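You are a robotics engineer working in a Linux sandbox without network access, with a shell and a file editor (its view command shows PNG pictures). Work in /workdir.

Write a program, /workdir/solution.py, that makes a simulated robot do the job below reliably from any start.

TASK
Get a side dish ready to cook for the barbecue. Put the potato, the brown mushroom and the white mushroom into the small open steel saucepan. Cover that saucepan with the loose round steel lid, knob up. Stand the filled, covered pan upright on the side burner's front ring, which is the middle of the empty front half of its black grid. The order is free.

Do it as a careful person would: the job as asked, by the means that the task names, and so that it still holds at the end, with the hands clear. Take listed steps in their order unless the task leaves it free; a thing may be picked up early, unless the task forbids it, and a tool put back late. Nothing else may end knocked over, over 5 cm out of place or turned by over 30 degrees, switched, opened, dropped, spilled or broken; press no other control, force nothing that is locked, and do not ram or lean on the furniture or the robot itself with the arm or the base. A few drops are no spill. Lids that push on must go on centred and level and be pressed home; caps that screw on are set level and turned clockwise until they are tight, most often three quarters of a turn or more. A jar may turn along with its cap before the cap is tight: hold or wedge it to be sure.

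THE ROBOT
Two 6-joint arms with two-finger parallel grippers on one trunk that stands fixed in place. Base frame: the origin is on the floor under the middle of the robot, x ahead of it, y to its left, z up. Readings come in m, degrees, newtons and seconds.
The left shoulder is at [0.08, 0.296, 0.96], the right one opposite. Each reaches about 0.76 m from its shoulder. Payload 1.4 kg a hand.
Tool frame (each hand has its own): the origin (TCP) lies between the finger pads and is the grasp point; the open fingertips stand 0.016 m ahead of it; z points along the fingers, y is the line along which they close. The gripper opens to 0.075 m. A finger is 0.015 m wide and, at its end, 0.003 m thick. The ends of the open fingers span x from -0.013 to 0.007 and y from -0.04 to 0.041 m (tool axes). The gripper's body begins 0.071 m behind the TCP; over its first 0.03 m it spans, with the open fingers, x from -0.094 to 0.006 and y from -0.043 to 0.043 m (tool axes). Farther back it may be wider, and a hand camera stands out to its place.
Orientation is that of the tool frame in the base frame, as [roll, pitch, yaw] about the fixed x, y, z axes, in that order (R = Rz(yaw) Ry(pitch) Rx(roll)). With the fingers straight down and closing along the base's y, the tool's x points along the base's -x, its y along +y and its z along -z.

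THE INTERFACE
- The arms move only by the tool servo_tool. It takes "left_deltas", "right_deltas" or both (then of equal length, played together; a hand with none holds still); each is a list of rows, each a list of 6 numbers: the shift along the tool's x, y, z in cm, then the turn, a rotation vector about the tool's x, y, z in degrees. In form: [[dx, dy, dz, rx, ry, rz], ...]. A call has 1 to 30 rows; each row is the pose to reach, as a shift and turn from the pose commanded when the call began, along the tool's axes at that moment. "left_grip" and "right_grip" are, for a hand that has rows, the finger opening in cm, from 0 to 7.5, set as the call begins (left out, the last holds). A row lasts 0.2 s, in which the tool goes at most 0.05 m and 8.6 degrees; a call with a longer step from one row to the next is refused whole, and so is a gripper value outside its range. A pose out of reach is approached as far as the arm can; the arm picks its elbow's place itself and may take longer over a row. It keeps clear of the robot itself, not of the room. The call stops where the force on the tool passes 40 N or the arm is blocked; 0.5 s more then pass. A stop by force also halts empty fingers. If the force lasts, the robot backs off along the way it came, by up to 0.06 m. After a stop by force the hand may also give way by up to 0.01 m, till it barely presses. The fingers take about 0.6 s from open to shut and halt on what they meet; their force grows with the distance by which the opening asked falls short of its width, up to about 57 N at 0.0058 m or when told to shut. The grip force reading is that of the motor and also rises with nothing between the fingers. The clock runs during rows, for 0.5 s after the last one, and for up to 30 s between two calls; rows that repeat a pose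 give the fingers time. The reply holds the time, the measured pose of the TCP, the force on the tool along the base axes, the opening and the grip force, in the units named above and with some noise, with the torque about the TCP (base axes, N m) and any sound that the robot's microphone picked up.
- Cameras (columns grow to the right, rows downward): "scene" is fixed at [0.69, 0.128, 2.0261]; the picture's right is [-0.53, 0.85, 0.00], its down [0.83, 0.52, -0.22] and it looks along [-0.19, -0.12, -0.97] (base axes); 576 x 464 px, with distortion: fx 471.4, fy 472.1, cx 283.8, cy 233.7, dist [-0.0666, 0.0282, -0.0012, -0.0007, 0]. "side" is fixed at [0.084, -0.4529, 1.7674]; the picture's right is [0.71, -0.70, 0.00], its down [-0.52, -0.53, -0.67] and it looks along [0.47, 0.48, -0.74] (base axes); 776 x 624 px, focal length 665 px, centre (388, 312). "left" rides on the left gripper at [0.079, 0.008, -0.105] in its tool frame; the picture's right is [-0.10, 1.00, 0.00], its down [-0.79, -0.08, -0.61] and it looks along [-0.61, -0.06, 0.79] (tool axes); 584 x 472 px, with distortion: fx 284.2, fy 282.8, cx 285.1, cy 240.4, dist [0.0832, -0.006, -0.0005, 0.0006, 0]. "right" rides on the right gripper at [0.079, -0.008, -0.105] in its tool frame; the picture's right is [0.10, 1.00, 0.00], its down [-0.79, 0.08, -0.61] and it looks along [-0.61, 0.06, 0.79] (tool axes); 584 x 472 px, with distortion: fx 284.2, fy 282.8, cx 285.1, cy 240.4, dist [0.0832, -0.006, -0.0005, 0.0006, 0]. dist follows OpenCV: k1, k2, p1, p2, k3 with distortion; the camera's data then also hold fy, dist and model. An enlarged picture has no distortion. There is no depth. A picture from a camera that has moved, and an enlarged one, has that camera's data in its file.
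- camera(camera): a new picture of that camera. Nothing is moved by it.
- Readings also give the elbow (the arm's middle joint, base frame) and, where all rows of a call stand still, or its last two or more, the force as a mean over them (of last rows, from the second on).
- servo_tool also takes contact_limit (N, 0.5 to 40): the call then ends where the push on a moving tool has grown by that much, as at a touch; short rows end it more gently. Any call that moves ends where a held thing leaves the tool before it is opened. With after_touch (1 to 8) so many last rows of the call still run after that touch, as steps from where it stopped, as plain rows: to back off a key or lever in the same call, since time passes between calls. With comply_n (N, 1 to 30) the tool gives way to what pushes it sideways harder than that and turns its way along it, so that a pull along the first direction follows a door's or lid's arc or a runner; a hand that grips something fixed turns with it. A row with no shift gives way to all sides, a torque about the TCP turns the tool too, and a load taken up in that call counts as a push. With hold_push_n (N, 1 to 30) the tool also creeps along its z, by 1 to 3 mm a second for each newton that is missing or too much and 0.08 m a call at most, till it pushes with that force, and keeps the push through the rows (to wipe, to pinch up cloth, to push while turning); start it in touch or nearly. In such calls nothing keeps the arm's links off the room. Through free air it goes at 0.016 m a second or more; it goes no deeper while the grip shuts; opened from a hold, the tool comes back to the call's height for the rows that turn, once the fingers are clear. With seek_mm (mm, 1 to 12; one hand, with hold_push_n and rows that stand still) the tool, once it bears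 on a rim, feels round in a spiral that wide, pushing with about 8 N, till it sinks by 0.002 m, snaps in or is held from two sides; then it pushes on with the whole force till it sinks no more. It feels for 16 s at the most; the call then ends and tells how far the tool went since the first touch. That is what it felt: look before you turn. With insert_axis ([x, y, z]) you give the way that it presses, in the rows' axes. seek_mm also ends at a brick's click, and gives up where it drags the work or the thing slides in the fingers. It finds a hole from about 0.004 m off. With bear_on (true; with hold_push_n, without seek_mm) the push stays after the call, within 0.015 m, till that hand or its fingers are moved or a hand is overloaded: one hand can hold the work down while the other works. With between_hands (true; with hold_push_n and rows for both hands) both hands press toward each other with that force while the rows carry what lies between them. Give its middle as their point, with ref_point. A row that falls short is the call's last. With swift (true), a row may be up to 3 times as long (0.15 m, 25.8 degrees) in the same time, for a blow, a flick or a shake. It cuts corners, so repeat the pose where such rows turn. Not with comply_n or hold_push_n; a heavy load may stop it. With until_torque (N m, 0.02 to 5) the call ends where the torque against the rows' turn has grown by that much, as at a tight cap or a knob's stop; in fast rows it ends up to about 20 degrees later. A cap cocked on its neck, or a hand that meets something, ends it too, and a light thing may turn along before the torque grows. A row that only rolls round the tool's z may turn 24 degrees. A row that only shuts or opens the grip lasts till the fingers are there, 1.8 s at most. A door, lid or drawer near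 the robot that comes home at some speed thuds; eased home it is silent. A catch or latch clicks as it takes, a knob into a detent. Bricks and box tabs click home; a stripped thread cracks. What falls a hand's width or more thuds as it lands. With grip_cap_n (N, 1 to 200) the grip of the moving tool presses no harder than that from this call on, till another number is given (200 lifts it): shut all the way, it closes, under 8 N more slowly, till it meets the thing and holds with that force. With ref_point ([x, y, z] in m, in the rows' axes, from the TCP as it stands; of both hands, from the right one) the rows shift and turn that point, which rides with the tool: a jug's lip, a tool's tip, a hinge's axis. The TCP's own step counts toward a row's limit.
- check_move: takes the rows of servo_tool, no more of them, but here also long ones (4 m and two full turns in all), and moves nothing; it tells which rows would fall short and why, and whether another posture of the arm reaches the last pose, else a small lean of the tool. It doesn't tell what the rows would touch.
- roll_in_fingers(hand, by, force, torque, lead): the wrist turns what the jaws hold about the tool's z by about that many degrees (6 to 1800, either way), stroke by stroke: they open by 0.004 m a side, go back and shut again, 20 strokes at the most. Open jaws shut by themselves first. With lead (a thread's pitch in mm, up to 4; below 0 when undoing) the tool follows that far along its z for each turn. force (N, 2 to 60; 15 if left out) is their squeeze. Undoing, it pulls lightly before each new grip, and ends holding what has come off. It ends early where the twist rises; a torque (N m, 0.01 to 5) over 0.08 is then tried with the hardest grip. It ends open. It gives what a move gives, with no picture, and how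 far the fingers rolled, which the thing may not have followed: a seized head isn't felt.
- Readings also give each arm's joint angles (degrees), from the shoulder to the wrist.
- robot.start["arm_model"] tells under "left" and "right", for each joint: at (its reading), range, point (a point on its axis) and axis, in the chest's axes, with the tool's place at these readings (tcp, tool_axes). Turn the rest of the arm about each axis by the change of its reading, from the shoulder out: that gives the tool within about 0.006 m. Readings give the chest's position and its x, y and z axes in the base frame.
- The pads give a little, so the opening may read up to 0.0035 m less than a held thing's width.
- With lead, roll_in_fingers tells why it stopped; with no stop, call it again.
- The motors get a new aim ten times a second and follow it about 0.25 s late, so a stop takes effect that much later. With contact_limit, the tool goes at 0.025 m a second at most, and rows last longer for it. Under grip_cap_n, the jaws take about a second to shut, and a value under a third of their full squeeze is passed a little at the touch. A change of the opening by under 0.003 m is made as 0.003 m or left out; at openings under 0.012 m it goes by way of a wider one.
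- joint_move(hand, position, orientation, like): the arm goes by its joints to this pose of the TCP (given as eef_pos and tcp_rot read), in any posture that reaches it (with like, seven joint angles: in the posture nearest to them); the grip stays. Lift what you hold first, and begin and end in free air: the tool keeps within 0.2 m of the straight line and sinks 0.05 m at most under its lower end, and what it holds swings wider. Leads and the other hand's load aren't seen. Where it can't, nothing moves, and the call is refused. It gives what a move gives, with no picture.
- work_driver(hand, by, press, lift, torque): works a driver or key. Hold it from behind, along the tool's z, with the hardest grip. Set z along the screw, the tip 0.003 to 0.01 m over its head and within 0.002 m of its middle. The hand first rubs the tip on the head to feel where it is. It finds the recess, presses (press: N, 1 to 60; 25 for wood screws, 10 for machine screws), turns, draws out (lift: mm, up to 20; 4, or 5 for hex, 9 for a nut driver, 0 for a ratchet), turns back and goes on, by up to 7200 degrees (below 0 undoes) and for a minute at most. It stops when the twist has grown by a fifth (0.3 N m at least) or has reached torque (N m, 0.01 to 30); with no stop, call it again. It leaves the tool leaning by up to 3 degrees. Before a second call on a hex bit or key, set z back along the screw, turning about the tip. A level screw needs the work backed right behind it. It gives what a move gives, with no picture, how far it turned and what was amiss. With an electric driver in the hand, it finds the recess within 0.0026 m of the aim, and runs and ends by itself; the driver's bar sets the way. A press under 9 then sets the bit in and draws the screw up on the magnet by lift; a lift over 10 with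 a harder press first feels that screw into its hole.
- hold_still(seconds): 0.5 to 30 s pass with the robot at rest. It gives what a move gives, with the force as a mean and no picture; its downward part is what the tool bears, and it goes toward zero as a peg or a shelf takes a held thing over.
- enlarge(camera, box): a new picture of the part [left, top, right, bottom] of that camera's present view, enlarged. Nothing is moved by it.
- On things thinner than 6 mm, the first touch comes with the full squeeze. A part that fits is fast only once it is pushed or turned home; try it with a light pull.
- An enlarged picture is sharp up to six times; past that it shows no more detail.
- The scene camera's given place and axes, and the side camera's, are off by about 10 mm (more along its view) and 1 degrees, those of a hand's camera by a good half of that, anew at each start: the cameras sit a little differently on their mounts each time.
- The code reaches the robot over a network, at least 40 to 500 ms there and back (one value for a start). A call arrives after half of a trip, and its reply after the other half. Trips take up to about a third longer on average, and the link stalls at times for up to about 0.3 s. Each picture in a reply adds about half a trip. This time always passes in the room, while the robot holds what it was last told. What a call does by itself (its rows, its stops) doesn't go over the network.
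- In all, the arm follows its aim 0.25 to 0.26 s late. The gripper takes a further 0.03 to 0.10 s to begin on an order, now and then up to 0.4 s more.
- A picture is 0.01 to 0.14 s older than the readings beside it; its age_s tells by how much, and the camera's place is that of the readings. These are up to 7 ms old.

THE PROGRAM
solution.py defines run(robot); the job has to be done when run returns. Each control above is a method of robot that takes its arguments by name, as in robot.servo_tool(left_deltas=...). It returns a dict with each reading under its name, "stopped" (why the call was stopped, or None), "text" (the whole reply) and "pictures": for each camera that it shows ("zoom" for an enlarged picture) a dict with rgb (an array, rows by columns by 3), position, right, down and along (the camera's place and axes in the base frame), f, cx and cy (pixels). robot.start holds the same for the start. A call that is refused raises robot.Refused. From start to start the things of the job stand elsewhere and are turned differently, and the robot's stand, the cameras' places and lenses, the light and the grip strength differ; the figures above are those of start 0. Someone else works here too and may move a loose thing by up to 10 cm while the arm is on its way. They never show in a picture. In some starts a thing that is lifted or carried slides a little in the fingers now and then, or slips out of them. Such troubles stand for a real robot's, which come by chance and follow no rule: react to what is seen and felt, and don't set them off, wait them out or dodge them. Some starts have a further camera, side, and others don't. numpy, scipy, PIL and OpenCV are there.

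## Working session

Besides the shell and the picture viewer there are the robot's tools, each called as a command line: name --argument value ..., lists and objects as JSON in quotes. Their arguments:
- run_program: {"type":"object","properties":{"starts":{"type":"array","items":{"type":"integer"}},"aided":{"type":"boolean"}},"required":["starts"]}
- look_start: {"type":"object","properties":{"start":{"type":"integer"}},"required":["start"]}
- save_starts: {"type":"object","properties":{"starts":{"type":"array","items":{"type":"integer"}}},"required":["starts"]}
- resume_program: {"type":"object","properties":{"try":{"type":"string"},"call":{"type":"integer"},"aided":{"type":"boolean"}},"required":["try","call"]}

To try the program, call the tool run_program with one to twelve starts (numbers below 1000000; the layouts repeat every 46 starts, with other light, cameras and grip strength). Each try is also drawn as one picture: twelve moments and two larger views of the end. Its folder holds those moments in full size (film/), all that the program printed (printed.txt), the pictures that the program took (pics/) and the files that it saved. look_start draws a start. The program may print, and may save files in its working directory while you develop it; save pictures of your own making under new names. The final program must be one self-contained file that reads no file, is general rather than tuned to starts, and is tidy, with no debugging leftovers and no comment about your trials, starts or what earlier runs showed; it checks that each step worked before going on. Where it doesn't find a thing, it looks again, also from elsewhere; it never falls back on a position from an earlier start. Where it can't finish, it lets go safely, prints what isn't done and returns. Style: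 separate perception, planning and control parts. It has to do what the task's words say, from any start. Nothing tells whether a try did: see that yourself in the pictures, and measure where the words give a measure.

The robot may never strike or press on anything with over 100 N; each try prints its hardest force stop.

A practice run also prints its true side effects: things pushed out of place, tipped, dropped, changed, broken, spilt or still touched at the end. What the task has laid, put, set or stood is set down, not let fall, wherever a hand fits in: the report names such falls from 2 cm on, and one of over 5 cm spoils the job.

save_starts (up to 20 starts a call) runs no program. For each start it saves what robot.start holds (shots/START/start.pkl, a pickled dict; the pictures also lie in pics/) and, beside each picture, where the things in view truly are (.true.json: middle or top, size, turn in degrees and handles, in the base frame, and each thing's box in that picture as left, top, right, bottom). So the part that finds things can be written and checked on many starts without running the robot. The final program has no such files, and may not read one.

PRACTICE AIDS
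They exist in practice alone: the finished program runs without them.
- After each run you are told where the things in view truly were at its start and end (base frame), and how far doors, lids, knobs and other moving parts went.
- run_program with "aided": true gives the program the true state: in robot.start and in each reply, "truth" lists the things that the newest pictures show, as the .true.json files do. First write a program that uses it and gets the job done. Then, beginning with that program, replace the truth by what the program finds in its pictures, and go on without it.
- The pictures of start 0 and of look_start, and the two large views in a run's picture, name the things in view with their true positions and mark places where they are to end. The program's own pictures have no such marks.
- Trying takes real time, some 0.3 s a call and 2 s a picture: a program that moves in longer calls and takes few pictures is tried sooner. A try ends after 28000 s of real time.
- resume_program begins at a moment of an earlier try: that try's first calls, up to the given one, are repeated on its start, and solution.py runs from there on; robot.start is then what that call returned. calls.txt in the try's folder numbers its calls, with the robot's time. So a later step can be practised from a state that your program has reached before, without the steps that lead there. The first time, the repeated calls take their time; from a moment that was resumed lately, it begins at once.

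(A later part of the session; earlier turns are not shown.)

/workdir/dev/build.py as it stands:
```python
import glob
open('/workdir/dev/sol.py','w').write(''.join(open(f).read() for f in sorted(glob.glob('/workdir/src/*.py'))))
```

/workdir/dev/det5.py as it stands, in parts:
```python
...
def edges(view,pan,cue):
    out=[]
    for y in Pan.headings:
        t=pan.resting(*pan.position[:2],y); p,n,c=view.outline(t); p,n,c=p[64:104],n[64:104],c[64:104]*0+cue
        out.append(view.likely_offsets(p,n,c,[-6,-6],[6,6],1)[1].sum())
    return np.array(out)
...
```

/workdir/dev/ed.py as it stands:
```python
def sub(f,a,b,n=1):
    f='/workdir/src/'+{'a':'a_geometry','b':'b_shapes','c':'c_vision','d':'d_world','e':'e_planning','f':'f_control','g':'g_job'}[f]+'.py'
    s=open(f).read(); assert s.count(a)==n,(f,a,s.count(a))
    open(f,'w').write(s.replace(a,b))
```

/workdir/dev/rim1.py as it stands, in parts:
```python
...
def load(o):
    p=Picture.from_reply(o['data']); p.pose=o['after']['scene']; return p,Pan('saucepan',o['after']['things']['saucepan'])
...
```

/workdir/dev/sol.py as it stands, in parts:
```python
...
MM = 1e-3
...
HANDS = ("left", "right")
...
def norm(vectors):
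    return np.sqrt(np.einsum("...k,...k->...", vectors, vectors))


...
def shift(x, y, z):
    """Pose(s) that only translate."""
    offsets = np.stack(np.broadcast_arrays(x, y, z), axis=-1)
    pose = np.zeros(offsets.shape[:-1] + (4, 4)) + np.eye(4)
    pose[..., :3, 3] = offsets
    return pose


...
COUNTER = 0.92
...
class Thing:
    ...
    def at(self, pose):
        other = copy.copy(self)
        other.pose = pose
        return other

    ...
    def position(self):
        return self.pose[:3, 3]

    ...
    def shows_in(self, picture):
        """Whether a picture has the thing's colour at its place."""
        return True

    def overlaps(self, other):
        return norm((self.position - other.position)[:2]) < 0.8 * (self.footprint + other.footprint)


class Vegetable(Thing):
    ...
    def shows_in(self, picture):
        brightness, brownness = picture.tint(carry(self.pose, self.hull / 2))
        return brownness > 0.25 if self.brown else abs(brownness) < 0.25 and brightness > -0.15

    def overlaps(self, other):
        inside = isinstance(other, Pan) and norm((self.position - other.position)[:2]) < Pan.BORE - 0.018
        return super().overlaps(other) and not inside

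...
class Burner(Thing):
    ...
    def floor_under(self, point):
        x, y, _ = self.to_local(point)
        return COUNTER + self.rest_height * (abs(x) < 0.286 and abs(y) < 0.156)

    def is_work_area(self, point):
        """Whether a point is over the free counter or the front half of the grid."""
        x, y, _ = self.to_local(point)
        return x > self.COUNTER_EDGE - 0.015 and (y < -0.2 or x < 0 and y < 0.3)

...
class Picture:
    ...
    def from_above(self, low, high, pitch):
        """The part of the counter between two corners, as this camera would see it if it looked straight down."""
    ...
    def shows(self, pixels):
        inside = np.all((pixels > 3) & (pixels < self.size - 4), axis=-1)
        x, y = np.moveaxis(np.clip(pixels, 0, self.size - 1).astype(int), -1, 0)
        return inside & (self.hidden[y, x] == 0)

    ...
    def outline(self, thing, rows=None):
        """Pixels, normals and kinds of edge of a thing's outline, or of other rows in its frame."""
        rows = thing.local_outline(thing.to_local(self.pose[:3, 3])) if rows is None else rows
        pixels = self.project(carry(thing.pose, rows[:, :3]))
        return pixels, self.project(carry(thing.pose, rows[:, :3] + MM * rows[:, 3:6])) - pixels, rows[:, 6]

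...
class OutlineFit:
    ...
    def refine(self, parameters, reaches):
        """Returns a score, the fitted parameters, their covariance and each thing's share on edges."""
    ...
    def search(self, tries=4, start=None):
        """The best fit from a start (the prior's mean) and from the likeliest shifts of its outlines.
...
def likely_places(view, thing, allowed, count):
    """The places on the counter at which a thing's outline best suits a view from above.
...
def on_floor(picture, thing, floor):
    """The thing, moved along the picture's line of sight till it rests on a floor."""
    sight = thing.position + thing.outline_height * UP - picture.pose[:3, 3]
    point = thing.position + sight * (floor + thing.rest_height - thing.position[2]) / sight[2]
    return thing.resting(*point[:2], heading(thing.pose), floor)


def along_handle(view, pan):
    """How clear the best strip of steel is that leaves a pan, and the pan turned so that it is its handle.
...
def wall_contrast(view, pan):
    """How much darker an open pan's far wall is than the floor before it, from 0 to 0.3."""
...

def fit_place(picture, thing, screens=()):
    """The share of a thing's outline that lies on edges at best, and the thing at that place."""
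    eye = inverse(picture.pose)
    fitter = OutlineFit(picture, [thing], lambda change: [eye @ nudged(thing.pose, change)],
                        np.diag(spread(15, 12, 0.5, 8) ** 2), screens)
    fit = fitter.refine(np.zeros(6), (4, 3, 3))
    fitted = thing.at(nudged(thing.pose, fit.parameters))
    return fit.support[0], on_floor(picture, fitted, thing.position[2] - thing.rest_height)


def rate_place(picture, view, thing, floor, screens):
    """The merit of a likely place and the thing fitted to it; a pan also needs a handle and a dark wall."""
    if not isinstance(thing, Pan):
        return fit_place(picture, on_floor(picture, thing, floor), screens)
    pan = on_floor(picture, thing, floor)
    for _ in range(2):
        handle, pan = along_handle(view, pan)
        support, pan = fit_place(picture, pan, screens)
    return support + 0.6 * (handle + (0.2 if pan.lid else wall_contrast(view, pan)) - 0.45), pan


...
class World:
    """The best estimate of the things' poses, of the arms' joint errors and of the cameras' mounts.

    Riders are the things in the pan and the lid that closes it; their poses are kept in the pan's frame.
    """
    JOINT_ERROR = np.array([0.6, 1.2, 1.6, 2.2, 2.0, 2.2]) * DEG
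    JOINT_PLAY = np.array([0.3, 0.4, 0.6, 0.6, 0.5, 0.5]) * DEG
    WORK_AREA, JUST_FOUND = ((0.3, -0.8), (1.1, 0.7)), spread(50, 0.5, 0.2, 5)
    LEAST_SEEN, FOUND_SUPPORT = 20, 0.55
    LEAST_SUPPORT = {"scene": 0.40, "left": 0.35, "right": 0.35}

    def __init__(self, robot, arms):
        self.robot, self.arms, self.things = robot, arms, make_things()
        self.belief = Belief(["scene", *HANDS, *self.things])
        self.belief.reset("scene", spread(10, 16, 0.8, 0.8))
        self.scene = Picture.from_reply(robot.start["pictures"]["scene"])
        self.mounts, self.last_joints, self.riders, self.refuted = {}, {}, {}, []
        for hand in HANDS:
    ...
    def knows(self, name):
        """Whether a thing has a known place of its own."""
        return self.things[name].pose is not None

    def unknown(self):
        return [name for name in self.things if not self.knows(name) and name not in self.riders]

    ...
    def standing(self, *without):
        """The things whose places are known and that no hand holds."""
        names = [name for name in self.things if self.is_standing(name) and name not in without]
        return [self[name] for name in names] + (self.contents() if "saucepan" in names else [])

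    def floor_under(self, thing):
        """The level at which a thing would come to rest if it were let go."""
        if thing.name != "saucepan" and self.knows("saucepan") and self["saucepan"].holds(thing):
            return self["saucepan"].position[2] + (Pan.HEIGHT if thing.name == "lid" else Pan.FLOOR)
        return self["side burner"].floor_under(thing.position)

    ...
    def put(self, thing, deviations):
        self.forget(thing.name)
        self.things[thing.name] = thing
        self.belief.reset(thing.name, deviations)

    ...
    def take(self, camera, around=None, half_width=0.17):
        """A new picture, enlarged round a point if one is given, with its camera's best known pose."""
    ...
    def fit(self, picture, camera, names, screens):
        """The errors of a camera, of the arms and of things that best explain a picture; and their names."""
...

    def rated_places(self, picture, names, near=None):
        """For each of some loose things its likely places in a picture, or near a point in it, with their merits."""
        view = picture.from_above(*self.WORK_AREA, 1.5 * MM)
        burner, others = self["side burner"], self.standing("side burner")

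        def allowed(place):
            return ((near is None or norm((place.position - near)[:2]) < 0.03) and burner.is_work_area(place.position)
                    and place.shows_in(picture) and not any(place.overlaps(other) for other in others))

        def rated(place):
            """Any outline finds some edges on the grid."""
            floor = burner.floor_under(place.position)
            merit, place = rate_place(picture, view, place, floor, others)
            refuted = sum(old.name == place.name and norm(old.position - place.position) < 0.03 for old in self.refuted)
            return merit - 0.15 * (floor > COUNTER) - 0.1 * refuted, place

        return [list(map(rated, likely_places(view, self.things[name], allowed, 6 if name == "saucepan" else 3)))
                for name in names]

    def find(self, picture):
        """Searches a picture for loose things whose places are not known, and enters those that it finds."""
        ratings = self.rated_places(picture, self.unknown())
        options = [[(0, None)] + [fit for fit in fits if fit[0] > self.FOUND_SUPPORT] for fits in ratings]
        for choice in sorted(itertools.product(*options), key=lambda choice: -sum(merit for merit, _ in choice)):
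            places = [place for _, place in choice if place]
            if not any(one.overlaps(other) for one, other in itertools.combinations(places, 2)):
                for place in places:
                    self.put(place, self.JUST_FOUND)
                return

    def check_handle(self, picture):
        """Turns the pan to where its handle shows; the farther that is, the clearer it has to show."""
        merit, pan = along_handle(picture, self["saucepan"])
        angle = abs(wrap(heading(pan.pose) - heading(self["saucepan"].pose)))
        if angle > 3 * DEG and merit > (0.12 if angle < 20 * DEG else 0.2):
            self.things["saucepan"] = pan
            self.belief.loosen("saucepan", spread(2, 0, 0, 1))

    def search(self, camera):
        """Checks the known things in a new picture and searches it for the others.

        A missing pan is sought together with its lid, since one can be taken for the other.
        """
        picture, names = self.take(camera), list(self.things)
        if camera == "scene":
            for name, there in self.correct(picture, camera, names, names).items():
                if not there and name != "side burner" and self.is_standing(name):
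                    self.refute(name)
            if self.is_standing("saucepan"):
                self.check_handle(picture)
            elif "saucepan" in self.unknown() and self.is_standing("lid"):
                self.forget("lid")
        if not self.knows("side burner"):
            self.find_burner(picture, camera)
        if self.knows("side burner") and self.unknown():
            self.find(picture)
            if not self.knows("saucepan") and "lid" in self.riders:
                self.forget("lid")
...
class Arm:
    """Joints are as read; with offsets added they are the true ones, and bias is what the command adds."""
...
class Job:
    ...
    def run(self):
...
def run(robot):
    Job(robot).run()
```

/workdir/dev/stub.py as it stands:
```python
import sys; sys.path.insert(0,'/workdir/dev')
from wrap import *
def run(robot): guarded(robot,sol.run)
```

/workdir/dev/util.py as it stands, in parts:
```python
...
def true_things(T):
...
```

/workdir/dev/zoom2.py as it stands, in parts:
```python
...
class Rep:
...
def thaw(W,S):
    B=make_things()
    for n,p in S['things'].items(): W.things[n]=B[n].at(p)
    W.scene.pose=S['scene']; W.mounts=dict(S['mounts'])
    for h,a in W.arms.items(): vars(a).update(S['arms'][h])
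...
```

View /tmp/z3.png

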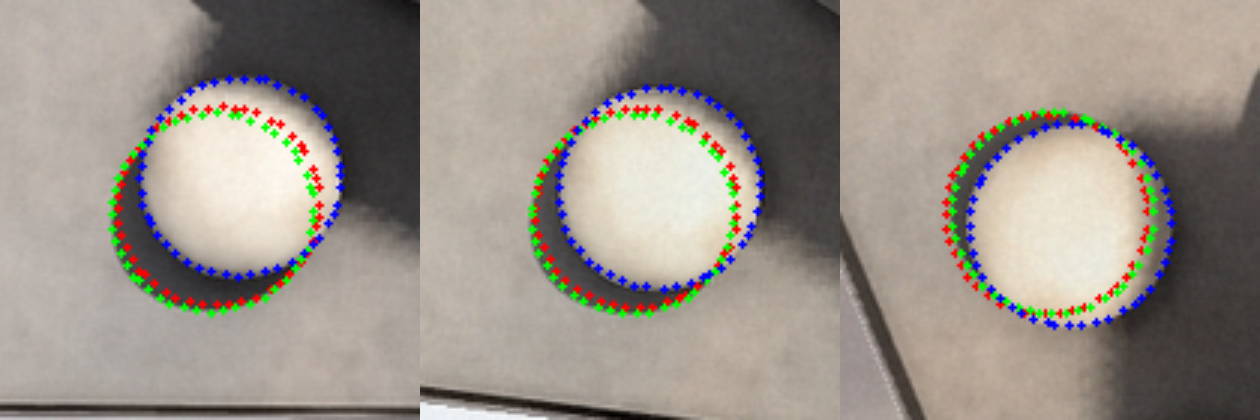

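```bash
cd /workdir && python3 - <<'EOF'
import sys; sys.path.insert(0,'/workdir/dev')
import re
from ed import sub
s=open('/workdir/src/d_world.py').read()
a=s.index('    def rated_places(self, picture, names, near=None):'); b=s.index('    def check_handle(self, picture):')
s=s[:a]+'''    def find(self, picture):
        """Searches a picture for loose things whose places are not known, and enters those that it finds.

        Where a thing has only doubtful places, these are judged in enlarged pictures, which have their own exposure.
        """
        view = picture.from_above(*self.WORK_AREA, 1.5 * MM)
        burner, others = self["side burner"], self.standing("side burner")

        def allowed(place):
            return (burner.is_work_area(place.position) and place.shows_in(picture)
                    and not any(place.overlaps(other) for other in others))

        def rated(place):
            floor = burner.floor_under(place.position)
            merit, place = rate_place(picture, view, on_floor(picture, place, floor), others)
            refuted = sum(old.name == place.name and norm(old.position - place.position) < 0.03 for old in self.refuted)
            return merit - 0.1 * refuted, place

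        def rated_closely(place):
            close = self.take("scene", place.position)
            merit, place = rate_place(close, close, place, others)
            return merit * (allowed(place) and close.shows(close.outline(place)[0]).mean() > 0.6), place

        options = []
        for name in self.unknown():
            places = likely_places(view, self.things[name], allowed, 6 if name == "saucepan" else 3)
            fits = sorted(map(rated, places), key=lambda fit: -fit[0])
            if fits and fits[0][0] <= self.FOUND_SUPPORT:
                fits = [rated_closely(place) for merit, place in fits[:2] if merit > self.DOUBTFUL_SUPPORT]
            options.append([(0, None)] + [(merit, place) for merit, place in fits if merit > self.FOUND_SUPPORT])
        for choice in sorted(itertools.product(*options), key=lambda choice: -sum(merit for merit, _ in choice)):
            places = [place for _, place in choice if place]
            if not any(one.overlaps(other) for one, other in itertools.combinations(places, 2)):
                for place in places:
                    self.put(place, self.JUST_FOUND)
                return

'''+s[b:]
s=s.replace('    LEAST_SEEN, FOUND_SUPPORT = 20, 0.55\n','    LEAST_SEEN, FOUND_SUPPORT, DOUBTFUL_SUPPORT = 20, 0.55, 0.3\n')
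open('/workdir/src/d_world.py','w').write(s)
sub('c','''def fit_place(picture, thing, screens=()):
    """The share of a thing's outline that lies on edges at best, and the thing at that place."""
''','''def fit_place(picture, thing, screens=(), wide=False):
    """The share of a thing's outline that lies on edges at best, and the thing at that place.

    A wide fit also tries shifted outlines, so that the edge of the thing's shadow does not hold it.
    """
''')
sub('c','''    fit = fitter.refine(np.zeros(6), (4, 3, 3))
    fitted''','''    fit = fitter.search() if wide else fitter.refine(np.zeros(6), (4, 3, 3))
    fitted''')
sub('c','''def rate_place(picture, view, thing, floor, screens):
    """The merit of a likely place and the thing fitted to it; a pan also needs a handle and a dark wall."""
    if not isinstance(thing, Pan):
        return fit_place(picture, on_floor(picture, thing, floor), screens)
    pan = on_floor(picture, thing, floor)
    for _ in range(2):
        handle, pan = along_handle(view, pan)
        support, pan = fit_place(picture, pan, screens)
    return support + 0.6 * (handle + (0.2 if pan.lid else wall_contrast(view, pan)) - 0.45), pan
''','''def rate_place(picture, view, thing, screens):
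    """The merit of a likely place and the thing fitted to it.

    A pan also needs a handle and a dark wall. More is asked on the grid, where any outline finds some edges.
    """
    if isinstance(thing, Pan):
        for _ in range(2):
            handle, thing = along_handle(view, thing)
            merit, thing = fit_place(picture, thing, screens, wide=picture.magnified)
        merit += 0.6 * (handle + (0.2 if thing.lid else wall_contrast(view, thing)) - 0.45)
    else:
        merit, thing = fit_place(picture, thing, screens, wide=picture.magnified)
    return merit - 0.15 * (thing.position[2] - thing.rest_height > COUNTER + 0.01), thing
''')
EOF
python3 dev/build.py; awk 'length>120{print FILENAME": "FNR": "length}' dev/sol.py
cat > dev/zoom4.py <<'EOF'
"""Offline: every shape at many places in the zooms of run 082, with the thing itself known (so that only false places remain) or not."""
from zoom2 import *
cv2.setNumThreads(1)
def one(run):
    L=pickle.load(open(run+'/log.pkl','rb')); ST=pickle.load(open(run+'/states.pkl','rb')); r=Rep(L[0][2]); W=World(r,{h:Arm(r,h) for h in HANDS})
    ks=[k for k in sorted(ST) if L[k][0]=='enlarge']; ko=max(k for k in ST if L[k][0]=='camera'); thaw(W,ST[ko]); r.reply=L[ko][2]; pic=W.take('scene')
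    TT=true_things(L[ko][2]['truth']); off=np.median([(W[n].position-TT[n].position) for n in TT if W.knows(n) and n!='side burner'],axis=0)
    true={n:TT[n].at(shift(*off[:2],0)@TT[n].pose) for n in list(W.things)[1:]}; burner=W['side burner']; res={n:([],[]) for n in true}; seen=[]
    for k in ks:
        r.reply=L[k][2]; z=W.take('scene',np.array([.5,0,.95])); c=z.centre
        if any(norm(c-o)<100 for o in seen): continue
        seen.append(c); view=z.from_above(*W.WORK_AREA,1.5*MM)
        for name in true:
            others=[t for n,t in true.items() if n!=name]
            allowed=lambda p:burner.is_work_area(p.position) and p.shows_in(pic) and not any(p.overlaps(o) for o in others)
            for p in likely_places(view,W.things[name],lambda p:allowed(p) and z.shows(z.outline(p)[0]).mean()>.6,3):
                m,q=rate_place(z,z,on_floor(z,p,burner.floor_under(p.position)),others); m*=allowed(q) and z.shows(z.outline(q)[0]).mean()>.6
                d=norm((q.position-true[name].position)[:2]); res[name][int(d>.015)].append((round(float(m),2),k,(q.position/MM).round().astype(int).tolist()))
    return run[14:]+' '+' | '.join('%s T%s F%s'%(n[0],sorted(x[0] for x in t)[:1]+sorted(x[0] for x in t)[-1:],(max(f) if max(f)[0]>.45 else max(f)[0]) if f else '-') for n,(t,f) in res.items())
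if __name__=='__main__':
    for o in mp.Pool(2).imap(one,sorted(glob.glob('runs/082_*'))): print(o,flush=True)
EOF
time python3 dev/zoom4.py
```

```text
11 s T[0.0, 0.92] F0.06 | l T[0.0, 0.96] F0.3 | p T[0.0, 0.82] F0.4 | b T[0.95, 0.96] F- | w T[0.91, 0.93] F0.33
112 s T[0.0, 0.9] F0.03 | l T[0.87, 0.87] F0.25 | p T[0.55, 0.82] F0.32 | b T[0.96, 0.97] F- | w T[0.86, 0.91] F0.41
147 s T[0.0, 0.88] F0.19 | l T[0.94, 0.94] F0.22 | p T[0.86, 0.88] F0.31 | b T[0.95, 0.96] F- | w T[0.0, 0.96] F0.31
165 s T[0.79, 0.86] F0.01 | l T[0.9, 0.91] F0.23 | p T[0.8, 0.8] F0.38 | b T[0.94, 0.95] F- | w T[0.97, 0.97] F(0.59, 10, [499, -109, 946])
187 s T[0.48, 0.86] F0.27 | l T[0.9, 0.9] F0.19 | p T[0.34, 0.86] F0.26 | b T[0.98, 0.98] F- | w T[0.98, 0.99] F0.34
37 s T[0.32, 0.86] F0.2 | l T[0.84, 0.84] F0.25 | p T[0.0, 0.78] F0.23 | b T[0.95, 0.97] F- | w T[0.77, 0.78] F0.42
51 s T[0.0, 0.78] F0.22 | l T[0.95, 0.95] F0.3 | p T[0.39, 0.64] F0.3 | b T[0.97, 0.97] F- | w T[0.95, 0.95] F0.33
58 s T[0.0, 0.74] F0.11 | l T[0.96, 0.96] F0.24 | p T[0.8, 0.83] F0.35 | b T[0.95, 0.96] F- | w T[0.94, 0.95] F0.29
59 s T[0.0, 0.93] F0.07 | l T[0.95, 0.95] F0.23 | p T[0.87, 0.88] F0.27 | b T[0.95, 0.97] F- | w T[0.97, 0.98] F0.37
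94 s T[0.0, 0.77] F0.17 | l T[0.92, 0.95] F0.27 | p T[0.88, 0.9] F0.45 | b T[0.92, 0.96] F- | w T[0.93, 0.94] F0.34
real	1m47.579s
user	3m19.783s
sys	0m1.981s
```

```bash
cd /workdir && python3 - <<'EOF'
import sys; sys.path.insert(0,'/workdir/dev')
from ed import sub
sub('d','''            return merit * (allowed(place) and close.shows(close.outline(place)[0]).mean() > 0.6), place
''','''            in_view = close.shows(close.outline(place)[0]).mean() > 0.6
            return merit if merit > self.CLEAR_SUPPORT and in_view and allowed(place) else 0, place
''')
sub('d','''    LEAST_SEEN, FOUND_SUPPORT, DOUBTFUL_SUPPORT = 20, 0.55, 0.3
''','''    LEAST_SEEN, DOUBTFUL_SUPPORT, FOUND_SUPPORT, CLEAR_SUPPORT = 20, 0.3, 0.55, 0.7
''')
EOF
python3 dev/build.py; awk 'length>120{print FILENAME": "FNR": "length}' dev/sol.py; cp dev/stub.py solution.py; cat dev/judge.py | head -40
```

```text
"""End state of logged aided runs: pan from ring, lid from pan, contents."""
import sys,pickle,numpy as np
for r in sys.argv[1:]:
    L=pickle.load(open(r+'/log.pkl','rb')); last={}
    for _,_,o in L:
        T=o.get('truth',[]); 
        for n in set(t['name'] for t in T): last[n]=[t for t in T if t['name']==n]
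    p=last['small saucepan'][0]; y=np.radians(p['yaw']); c=np.array(p['centre'][:2])-.093*np.array([np.cos(y),np.sin(y)])
    l=last['small saucepan lid'][0]; f=lambda v:'%d,%d'%tuple(np.round(v*1e3))
    print(r[5:].replace('start',''),'pan-ring',f(c-last['front ring'][0]['top'][:2]),'tilt',p['tilt'],'| lid-pan',f(l['centre'][:2]-c),'tilt',l['tilt'],'z %.1f'%(l['centre'][2]*1e3),'| tops',[round((t['foot_top_z'][1]-p['foot_top_z'][0])*1e3) for n in('potato','mushroom') for t in last[n]])
```

run_program --starts '[37,94,83,129]' --aided true

```text
start 37: the program ran to its end; ended at 788 s after 363 calls; force stops 0; side effects: none; picture: runs/083_start37/film.png
truly, at the start (base frame, m): mushroom middle [0.559, 0.047, 0.942], turned -45.0 degrees; small saucepan middle [0.512, -0.084, 0.986], turned -167.0 degrees; mushroom middle [0.637, 0.065, 0.942], turned -45.0 degrees; potato middle [0.751, -0.165, 0.946], turned -111.0 degrees; small saucepan lid middle [0.832, -0.315, 0.939], turned 78.0 degrees; front ring top [0.599, 0.297, 0.948], turned -77.0 degrees; side burner igniter button middle [0.425, 0.283, 0.828], slid to -0.0 (shut 0.0, open 0.005); front ring knob middle [0.398, 0.34, 0.761], turned to 0.0 degrees (shut 0.0, open 180.0); rear ring knob middle [0.426, 0.219, 0.766], turned to 0.0 degrees (shut 0.0, open 180.0); side burner drip tray middle [0.604, 0.309, 0.65], slid to 0.0 (shut 0.0, open 0.36); right igniter button middle [0.204, 0.703, 0.822], slid to -0.0 (shut 0.0, open 0.005)
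truly, at the end (base frame, m): mushroom middle [0.592, 0.34, 0.973], turned 13.0 degrees; small saucepan middle [0.515, 0.263, 1.014], turned -155.0 degrees; mushroom middle [0.563, 0.291, 0.972], turned -27.0 degrees; potato middle [0.62, 0.291, 0.978], turned -126.0 degrees; small saucepan lid middle [0.594, 0.303, 1.054], turned 76.0 degrees; front ring top [0.599, 0.297, 0.948], turned -77.0 degrees; side burner igniter button middle [0.425, 0.283, 0.828], slid to -0.0 (shut 0.0, open 0.005); front ring knob middle [0.398, 0.34, 0.761], turned to 0.0 degrees (shut 0.0, open 180.0); rear ring knob middle [0.426, 0.219, 0.766], turned to 0.0 degrees (shut 0.0, open 180.0)
truly, parts that move: side burner igniter button slides from 0 (shut) to 5 (open) mm: -0 at the start, -0 to -0 on the way, -0 at the end; front ring knob turns from 0 (shut) to 180 (open) degrees: 0 at the start, 0 to 0 on the way, 0 at the end; rear ring knob turns from 0 (shut) to 180 (open) degrees: 0 at the start, 0 to 0 on the way, 0 at the end; side burner drip tray slides from 0 (shut) to 360 (open) mm: 0 at the start, 0 to 0 on the way, 0 at the end; right igniter button slides from 0 (shut) to 5 (open) mm: -0 at the start, -0 to -0 on the way, -0 at the end
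14 PLAN r P PotatoIntoPan 19
57 PLAN r P PotatoIntoPan 3
101 PLAN r B MushroomIntoPan 6
149 PLAN l W MushroomIntoPan 13
201 PLAN l S OnRing 1
242 PLAN r L ForOtherHand 68
242 SLIDE 11,72,-90,-11 0.6
267 PLAN r L ForOtherHand 2
316 PLAN l L OnPan 0
363 Done: the filled and covered saucepan stands on the front ring.
cpu 283 clock 786.8 calls 364

start 94: the program ran to its end; ended at 524 s after 285 calls; force stops 0; side effects: none; picture: runs/083_start94/film.png
truly, at the start (base frame, m): mushroom middle [0.488, 0.118, 0.942], turned -45.0 degrees; small saucepan middle [0.441, -0.013, 0.986], turned -167.0 degrees; mushroom middle [0.566, 0.136, 0.942], turned -45.0 degrees; potato middle [0.557, -0.134, 0.946], turned -45.0 degrees; small saucepan lid middle [0.667, -0.237, 0.939], turned -138.0 degrees; front ring top [0.528, 0.368, 0.948], turned -77.0 degrees; side burner igniter button middle [0.355, 0.353, 0.828], slid to -0.0 (shut 0.0, open 0.005); rear ring knob middle [0.355, 0.289, 0.766], turned to 0.0 degrees (shut 0.0, open 180.0); front ring knob middle [0.327, 0.41, 0.761], turned to 0.0 degrees (shut 0.0, open 180.0); side burner drip tray middle [0.533, 0.379, 0.65], slid to 0.0 (shut 0.0, open 0.36); pan support middle [0.696, 0.417, 0.911], turned -77.0 degrees
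truly, at the end (base frame, m): mushroom middle [0.562, 0.349, 0.972], turned -12.0 degrees; small saucepan middle [0.441, 0.352, 1.014], turned -167.0 degrees; mushroom middle [0.518, 0.339, 0.972], turned -60.0 degrees; potato middle [0.538, 0.393, 0.978], turned 21.0 degrees; small saucepan lid middle [0.527, 0.374, 1.054], turned -106.0 degrees; front ring top [0.528, 0.368, 0.948], turned -77.0 degrees; side burner igniter button middle [0.355, 0.353, 0.828], slid to -0.0 (shut 0.0, open 0.005); rear ring knob middle [0.355, 0.289, 0.766], turned to 0.0 degrees (shut 0.0, open 180.0); front ring knob middle [0.327, 0.41, 0.761], turned to 0.0 degrees (shut 0.0, open 180.0)
truly, parts that move: side burner igniter button slides from 0 (shut) to 5 (open) mm: -0 at the start, -0 to -0 on the way, -0 at the end; rear ring knob turns from 0 (shut) to 180 (open) degrees: 0 at the start, 0 to 0 on the way, 0 at the end; front ring knob turns from 0 (shut) to 180 (open) degrees: 0 at the start, 0 to 0 on the way, 0 at the end; side burner drip tray slides from 0 (shut) to 360 (open) mm: 0 at the start, 0 to 0 on the way, 0 at the end
14 PLAN r P PotatoIntoPan 3
53 PLAN l B MushroomIntoPan 2
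100 PLAN l W MushroomIntoPan 5
154 PLAN l S OnRing 1
194 PLAN r L ForOtherHand 0
244 PLAN l L OnPan 0
285 Done: the filled and covered saucepan stands on the front ring.
cpu 176 clock 523.4 calls 286

start 83: the program ran to its end; ended at 731 s after 343 calls; force stops 0; side effects: none; picture: runs/083_start83/film.png
truly, at the start (base frame, m): mushroom middle [0.559, 0.047, 0.942], turned -45.0 degrees; small saucepan middle [0.512, -0.084, 0.986], turned -167.0 degrees; mushroom middle [0.637, 0.065, 0.942], turned -45.0 degrees; potato middle [0.751, -0.165, 0.946], turned -111.0 degrees; small saucepan lid middle [0.832, -0.315, 0.939], turned 78.0 degrees; front ring top [0.599, 0.297, 0.948], turned -77.0 degrees; side burner igniter button middle [0.425, 0.283, 0.828], slid to -0.0 (shut 0.0, open 0.005); front ring knob middle [0.398, 0.34, 0.761], turned to 0.0 degrees (shut 0.0, open 180.0); rear ring knob middle [0.426, 0.219, 0.766], turned to 0.0 degrees (shut 0.0, open 180.0); side burner drip tray middle [0.604, 0.309, 0.65], slid to 0.0 (shut 0.0, open 0.36); right igniter button middle [0.204, 0.703, 0.822], slid to -0.0 (shut 0.0, open 0.005)
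truly, at the end (base frame, m): mushroom middle [0.624, 0.272, 0.972], turned 24.0 degrees; small saucepan middle [0.514, 0.258, 1.014], turned -153.0 degrees; mushroom middle [0.578, 0.266, 0.972], turned -48.0 degrees; potato middle [0.598, 0.32, 0.978], turned -167.0 degrees; small saucepan lid middle [0.595, 0.299, 1.054], turned 92.0 degrees; front ring top [0.599, 0.297, 0.948], turned -77.0 degrees; side burner igniter button middle [0.425, 0.283, 0.828], slid to -0.0 (shut 0.0, open 0.005); front ring knob middle [0.398, 0.34, 0.761], turned to 0.0 degrees (shut 0.0, open 180.0); rear ring knob middle [0.426, 0.219, 0.766], turned to 0.0 degrees (shut 0.0, open 180.0)
truly, parts that move: side burner igniter button slides from 0 (shut) to 5 (open) mm: -0 at the start, -0 to -0 on the way, -0 at the end; front ring knob turns from 0 (shut) to 180 (open) degrees: 0 at the start, 0 to 0 on the way, 0 at the end; rear ring knob turns from 0 (shut) to 180 (open) degrees: 0 at the start, 0 to 0 on the way, 0 at the end; side burner drip tray slides from 0 (shut) to 360 (open) mm: 0 at the start, 0 to 0 on the way, 0 at the end; right igniter button slides from 0 (shut) to 5 (open) mm: -0 at the start, -0 to -0 on the way, -0 at the end
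12 PLAN r P PotatoIntoPan 23
54 PLAN r P PotatoIntoPan 3
93 PLAN r B MushroomIntoPan 8
145 PLAN l W MushroomIntoPan 15
188 PLAN l S OnRing 1
231 PLAN r L ForOtherHand 65
231 SLIDE -14,73,90,-13 0.4
255 PLAN r L ForOtherHand 1
299 PLAN l L OnPan 0
343 Done: the filled and covered saucepan stands on the front ring.
cpu 303 clock 729.8 calls 344

start 129: the program ran to its end; ended at 875 s after 365 calls; force stops 0; side effects: none; picture: runs/083_start129/film.png
truly, at the start (base frame, m): mushroom middle [0.559, 0.047, 0.942], turned -45.0 degrees; small saucepan middle [0.512, -0.084, 0.986], turned -167.0 degrees; mushroom middle [0.637, 0.065, 0.942], turned -45.0 degrees; potato middle [0.751, -0.165, 0.946], turned -111.0 degrees; small saucepan lid middle [0.832, -0.315, 0.939], turned 78.0 degrees; front ring top [0.599, 0.297, 0.948], turned -77.0 degrees; side burner igniter button middle [0.425, 0.283, 0.828], slid to -0.0 (shut 0.0, open 0.005); front ring knob middle [0.398, 0.34, 0.761], turned to 0.0 degrees (shut 0.0, open 180.0); rear ring knob middle [0.426, 0.219, 0.766], turned to 0.0 degrees (shut 0.0, open 180.0); side burner drip tray middle [0.604, 0.309, 0.65], slid to 0.0 (shut 0.0, open 0.36); right igniter button middle [0.204, 0.703, 0.822], slid to -0.0 (shut 0.0, open 0.005)
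truly, at the end (base frame, m): mushroom middle [0.589, 0.273, 0.973], turned 16.0 degrees; small saucepan middle [0.507, 0.274, 1.014], turned -164.0 degrees; mushroom middle [0.627, 0.274, 0.975], turned -59.0 degrees; potato middle [0.6, 0.321, 0.978], turned -179.0 degrees; small saucepan lid middle [0.595, 0.301, 1.054], turned 83.0 degrees; front ring top [0.599, 0.297, 0.948], turned -77.0 degrees; side burner igniter button middle [0.425, 0.283, 0.828], slid to -0.0 (shut 0.0, open 0.005); front ring knob middle [0.398, 0.34, 0.761], turned to 0.0 degrees (shut 0.0, open 180.0); rear ring knob middle [0.426, 0.219, 0.766], turned to 0.0 degrees (shut 0.0, open 180.0)
truly, parts that move: side burner igniter button slides from 0 (shut) to 5 (open) mm: -0 at the start, -0 to -0 on the way, -0 at the end; front ring knob turns from 0 (shut) to 180 (open) degrees: 0 at the start, 0 to 0 on the way, 0 at the end; rear ring knob turns from 0 (shut) to 180 (open) degrees: 0 at the start, 0 to 0 on the way, 0 at the end; side burner drip tray slides from 0 (shut) to 360 (open) mm: 0 at the start, 0 to 0 on the way, 0 at the end; right igniter button slides from 0 (shut) to 5 (open) mm: -0 at the start, -0 to -0 on the way, -0 at the end
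12 PLAN r P PotatoIntoPan 20
55 PLAN r P PotatoIntoPan 3
96 PLAN r B MushroomIntoPan 6
152 PLAN l W MushroomIntoPan 10
201 PLAN l S OnRing 1
248 PLAN r L ForOtherHand 68
248 SLIDE -14,72,90,-11 0.5
274 PLAN r L ForOtherHand 1
317 PLAN l L OnPan 0
365 Done: the filled and covered saucepan stands on the front ring.
cpu 298 clock 873.4 calls 366
```

```bash
cd /workdir && cp dev/sol_v080.py solution.py; python3 dev/judge.py runs/083_*
```

```text
083_129 pan-ring -3,3 tilt 0 | lid-pan -1,1 tilt 0 z 1054.0 | tops [57, 63, 61]
083_37 pan-ring 0,5 tilt 0 | lid-pan -5,1 tilt 0 z 1054.0 | tops [57, 65, 60]
083_83 pan-ring -2,3 tilt 0 | lid-pan -2,-1 tilt 0 z 1054.0 | tops [57, 59, 66]
083_94 pan-ring 4,5 tilt 0 | lid-pan -5,1 tilt 0 z 1054.0 | tops [57, 64, 64]
```

```bash
cd /workdir && python3 dev/build.py && cp dev/sol.py solution.py && cp dev/sol.py dev/sol_v084.py && python3 -c "import solution; print('ok')" && awk 'length>120' solution.py | wc -l; grep -n -i -E "truth|open\(|pickle|workdir|debug|TODO|start [0-9]" solution.py; ls runs | grep -c start46[0-9][0-9]
```

```text
ok
0
0
```

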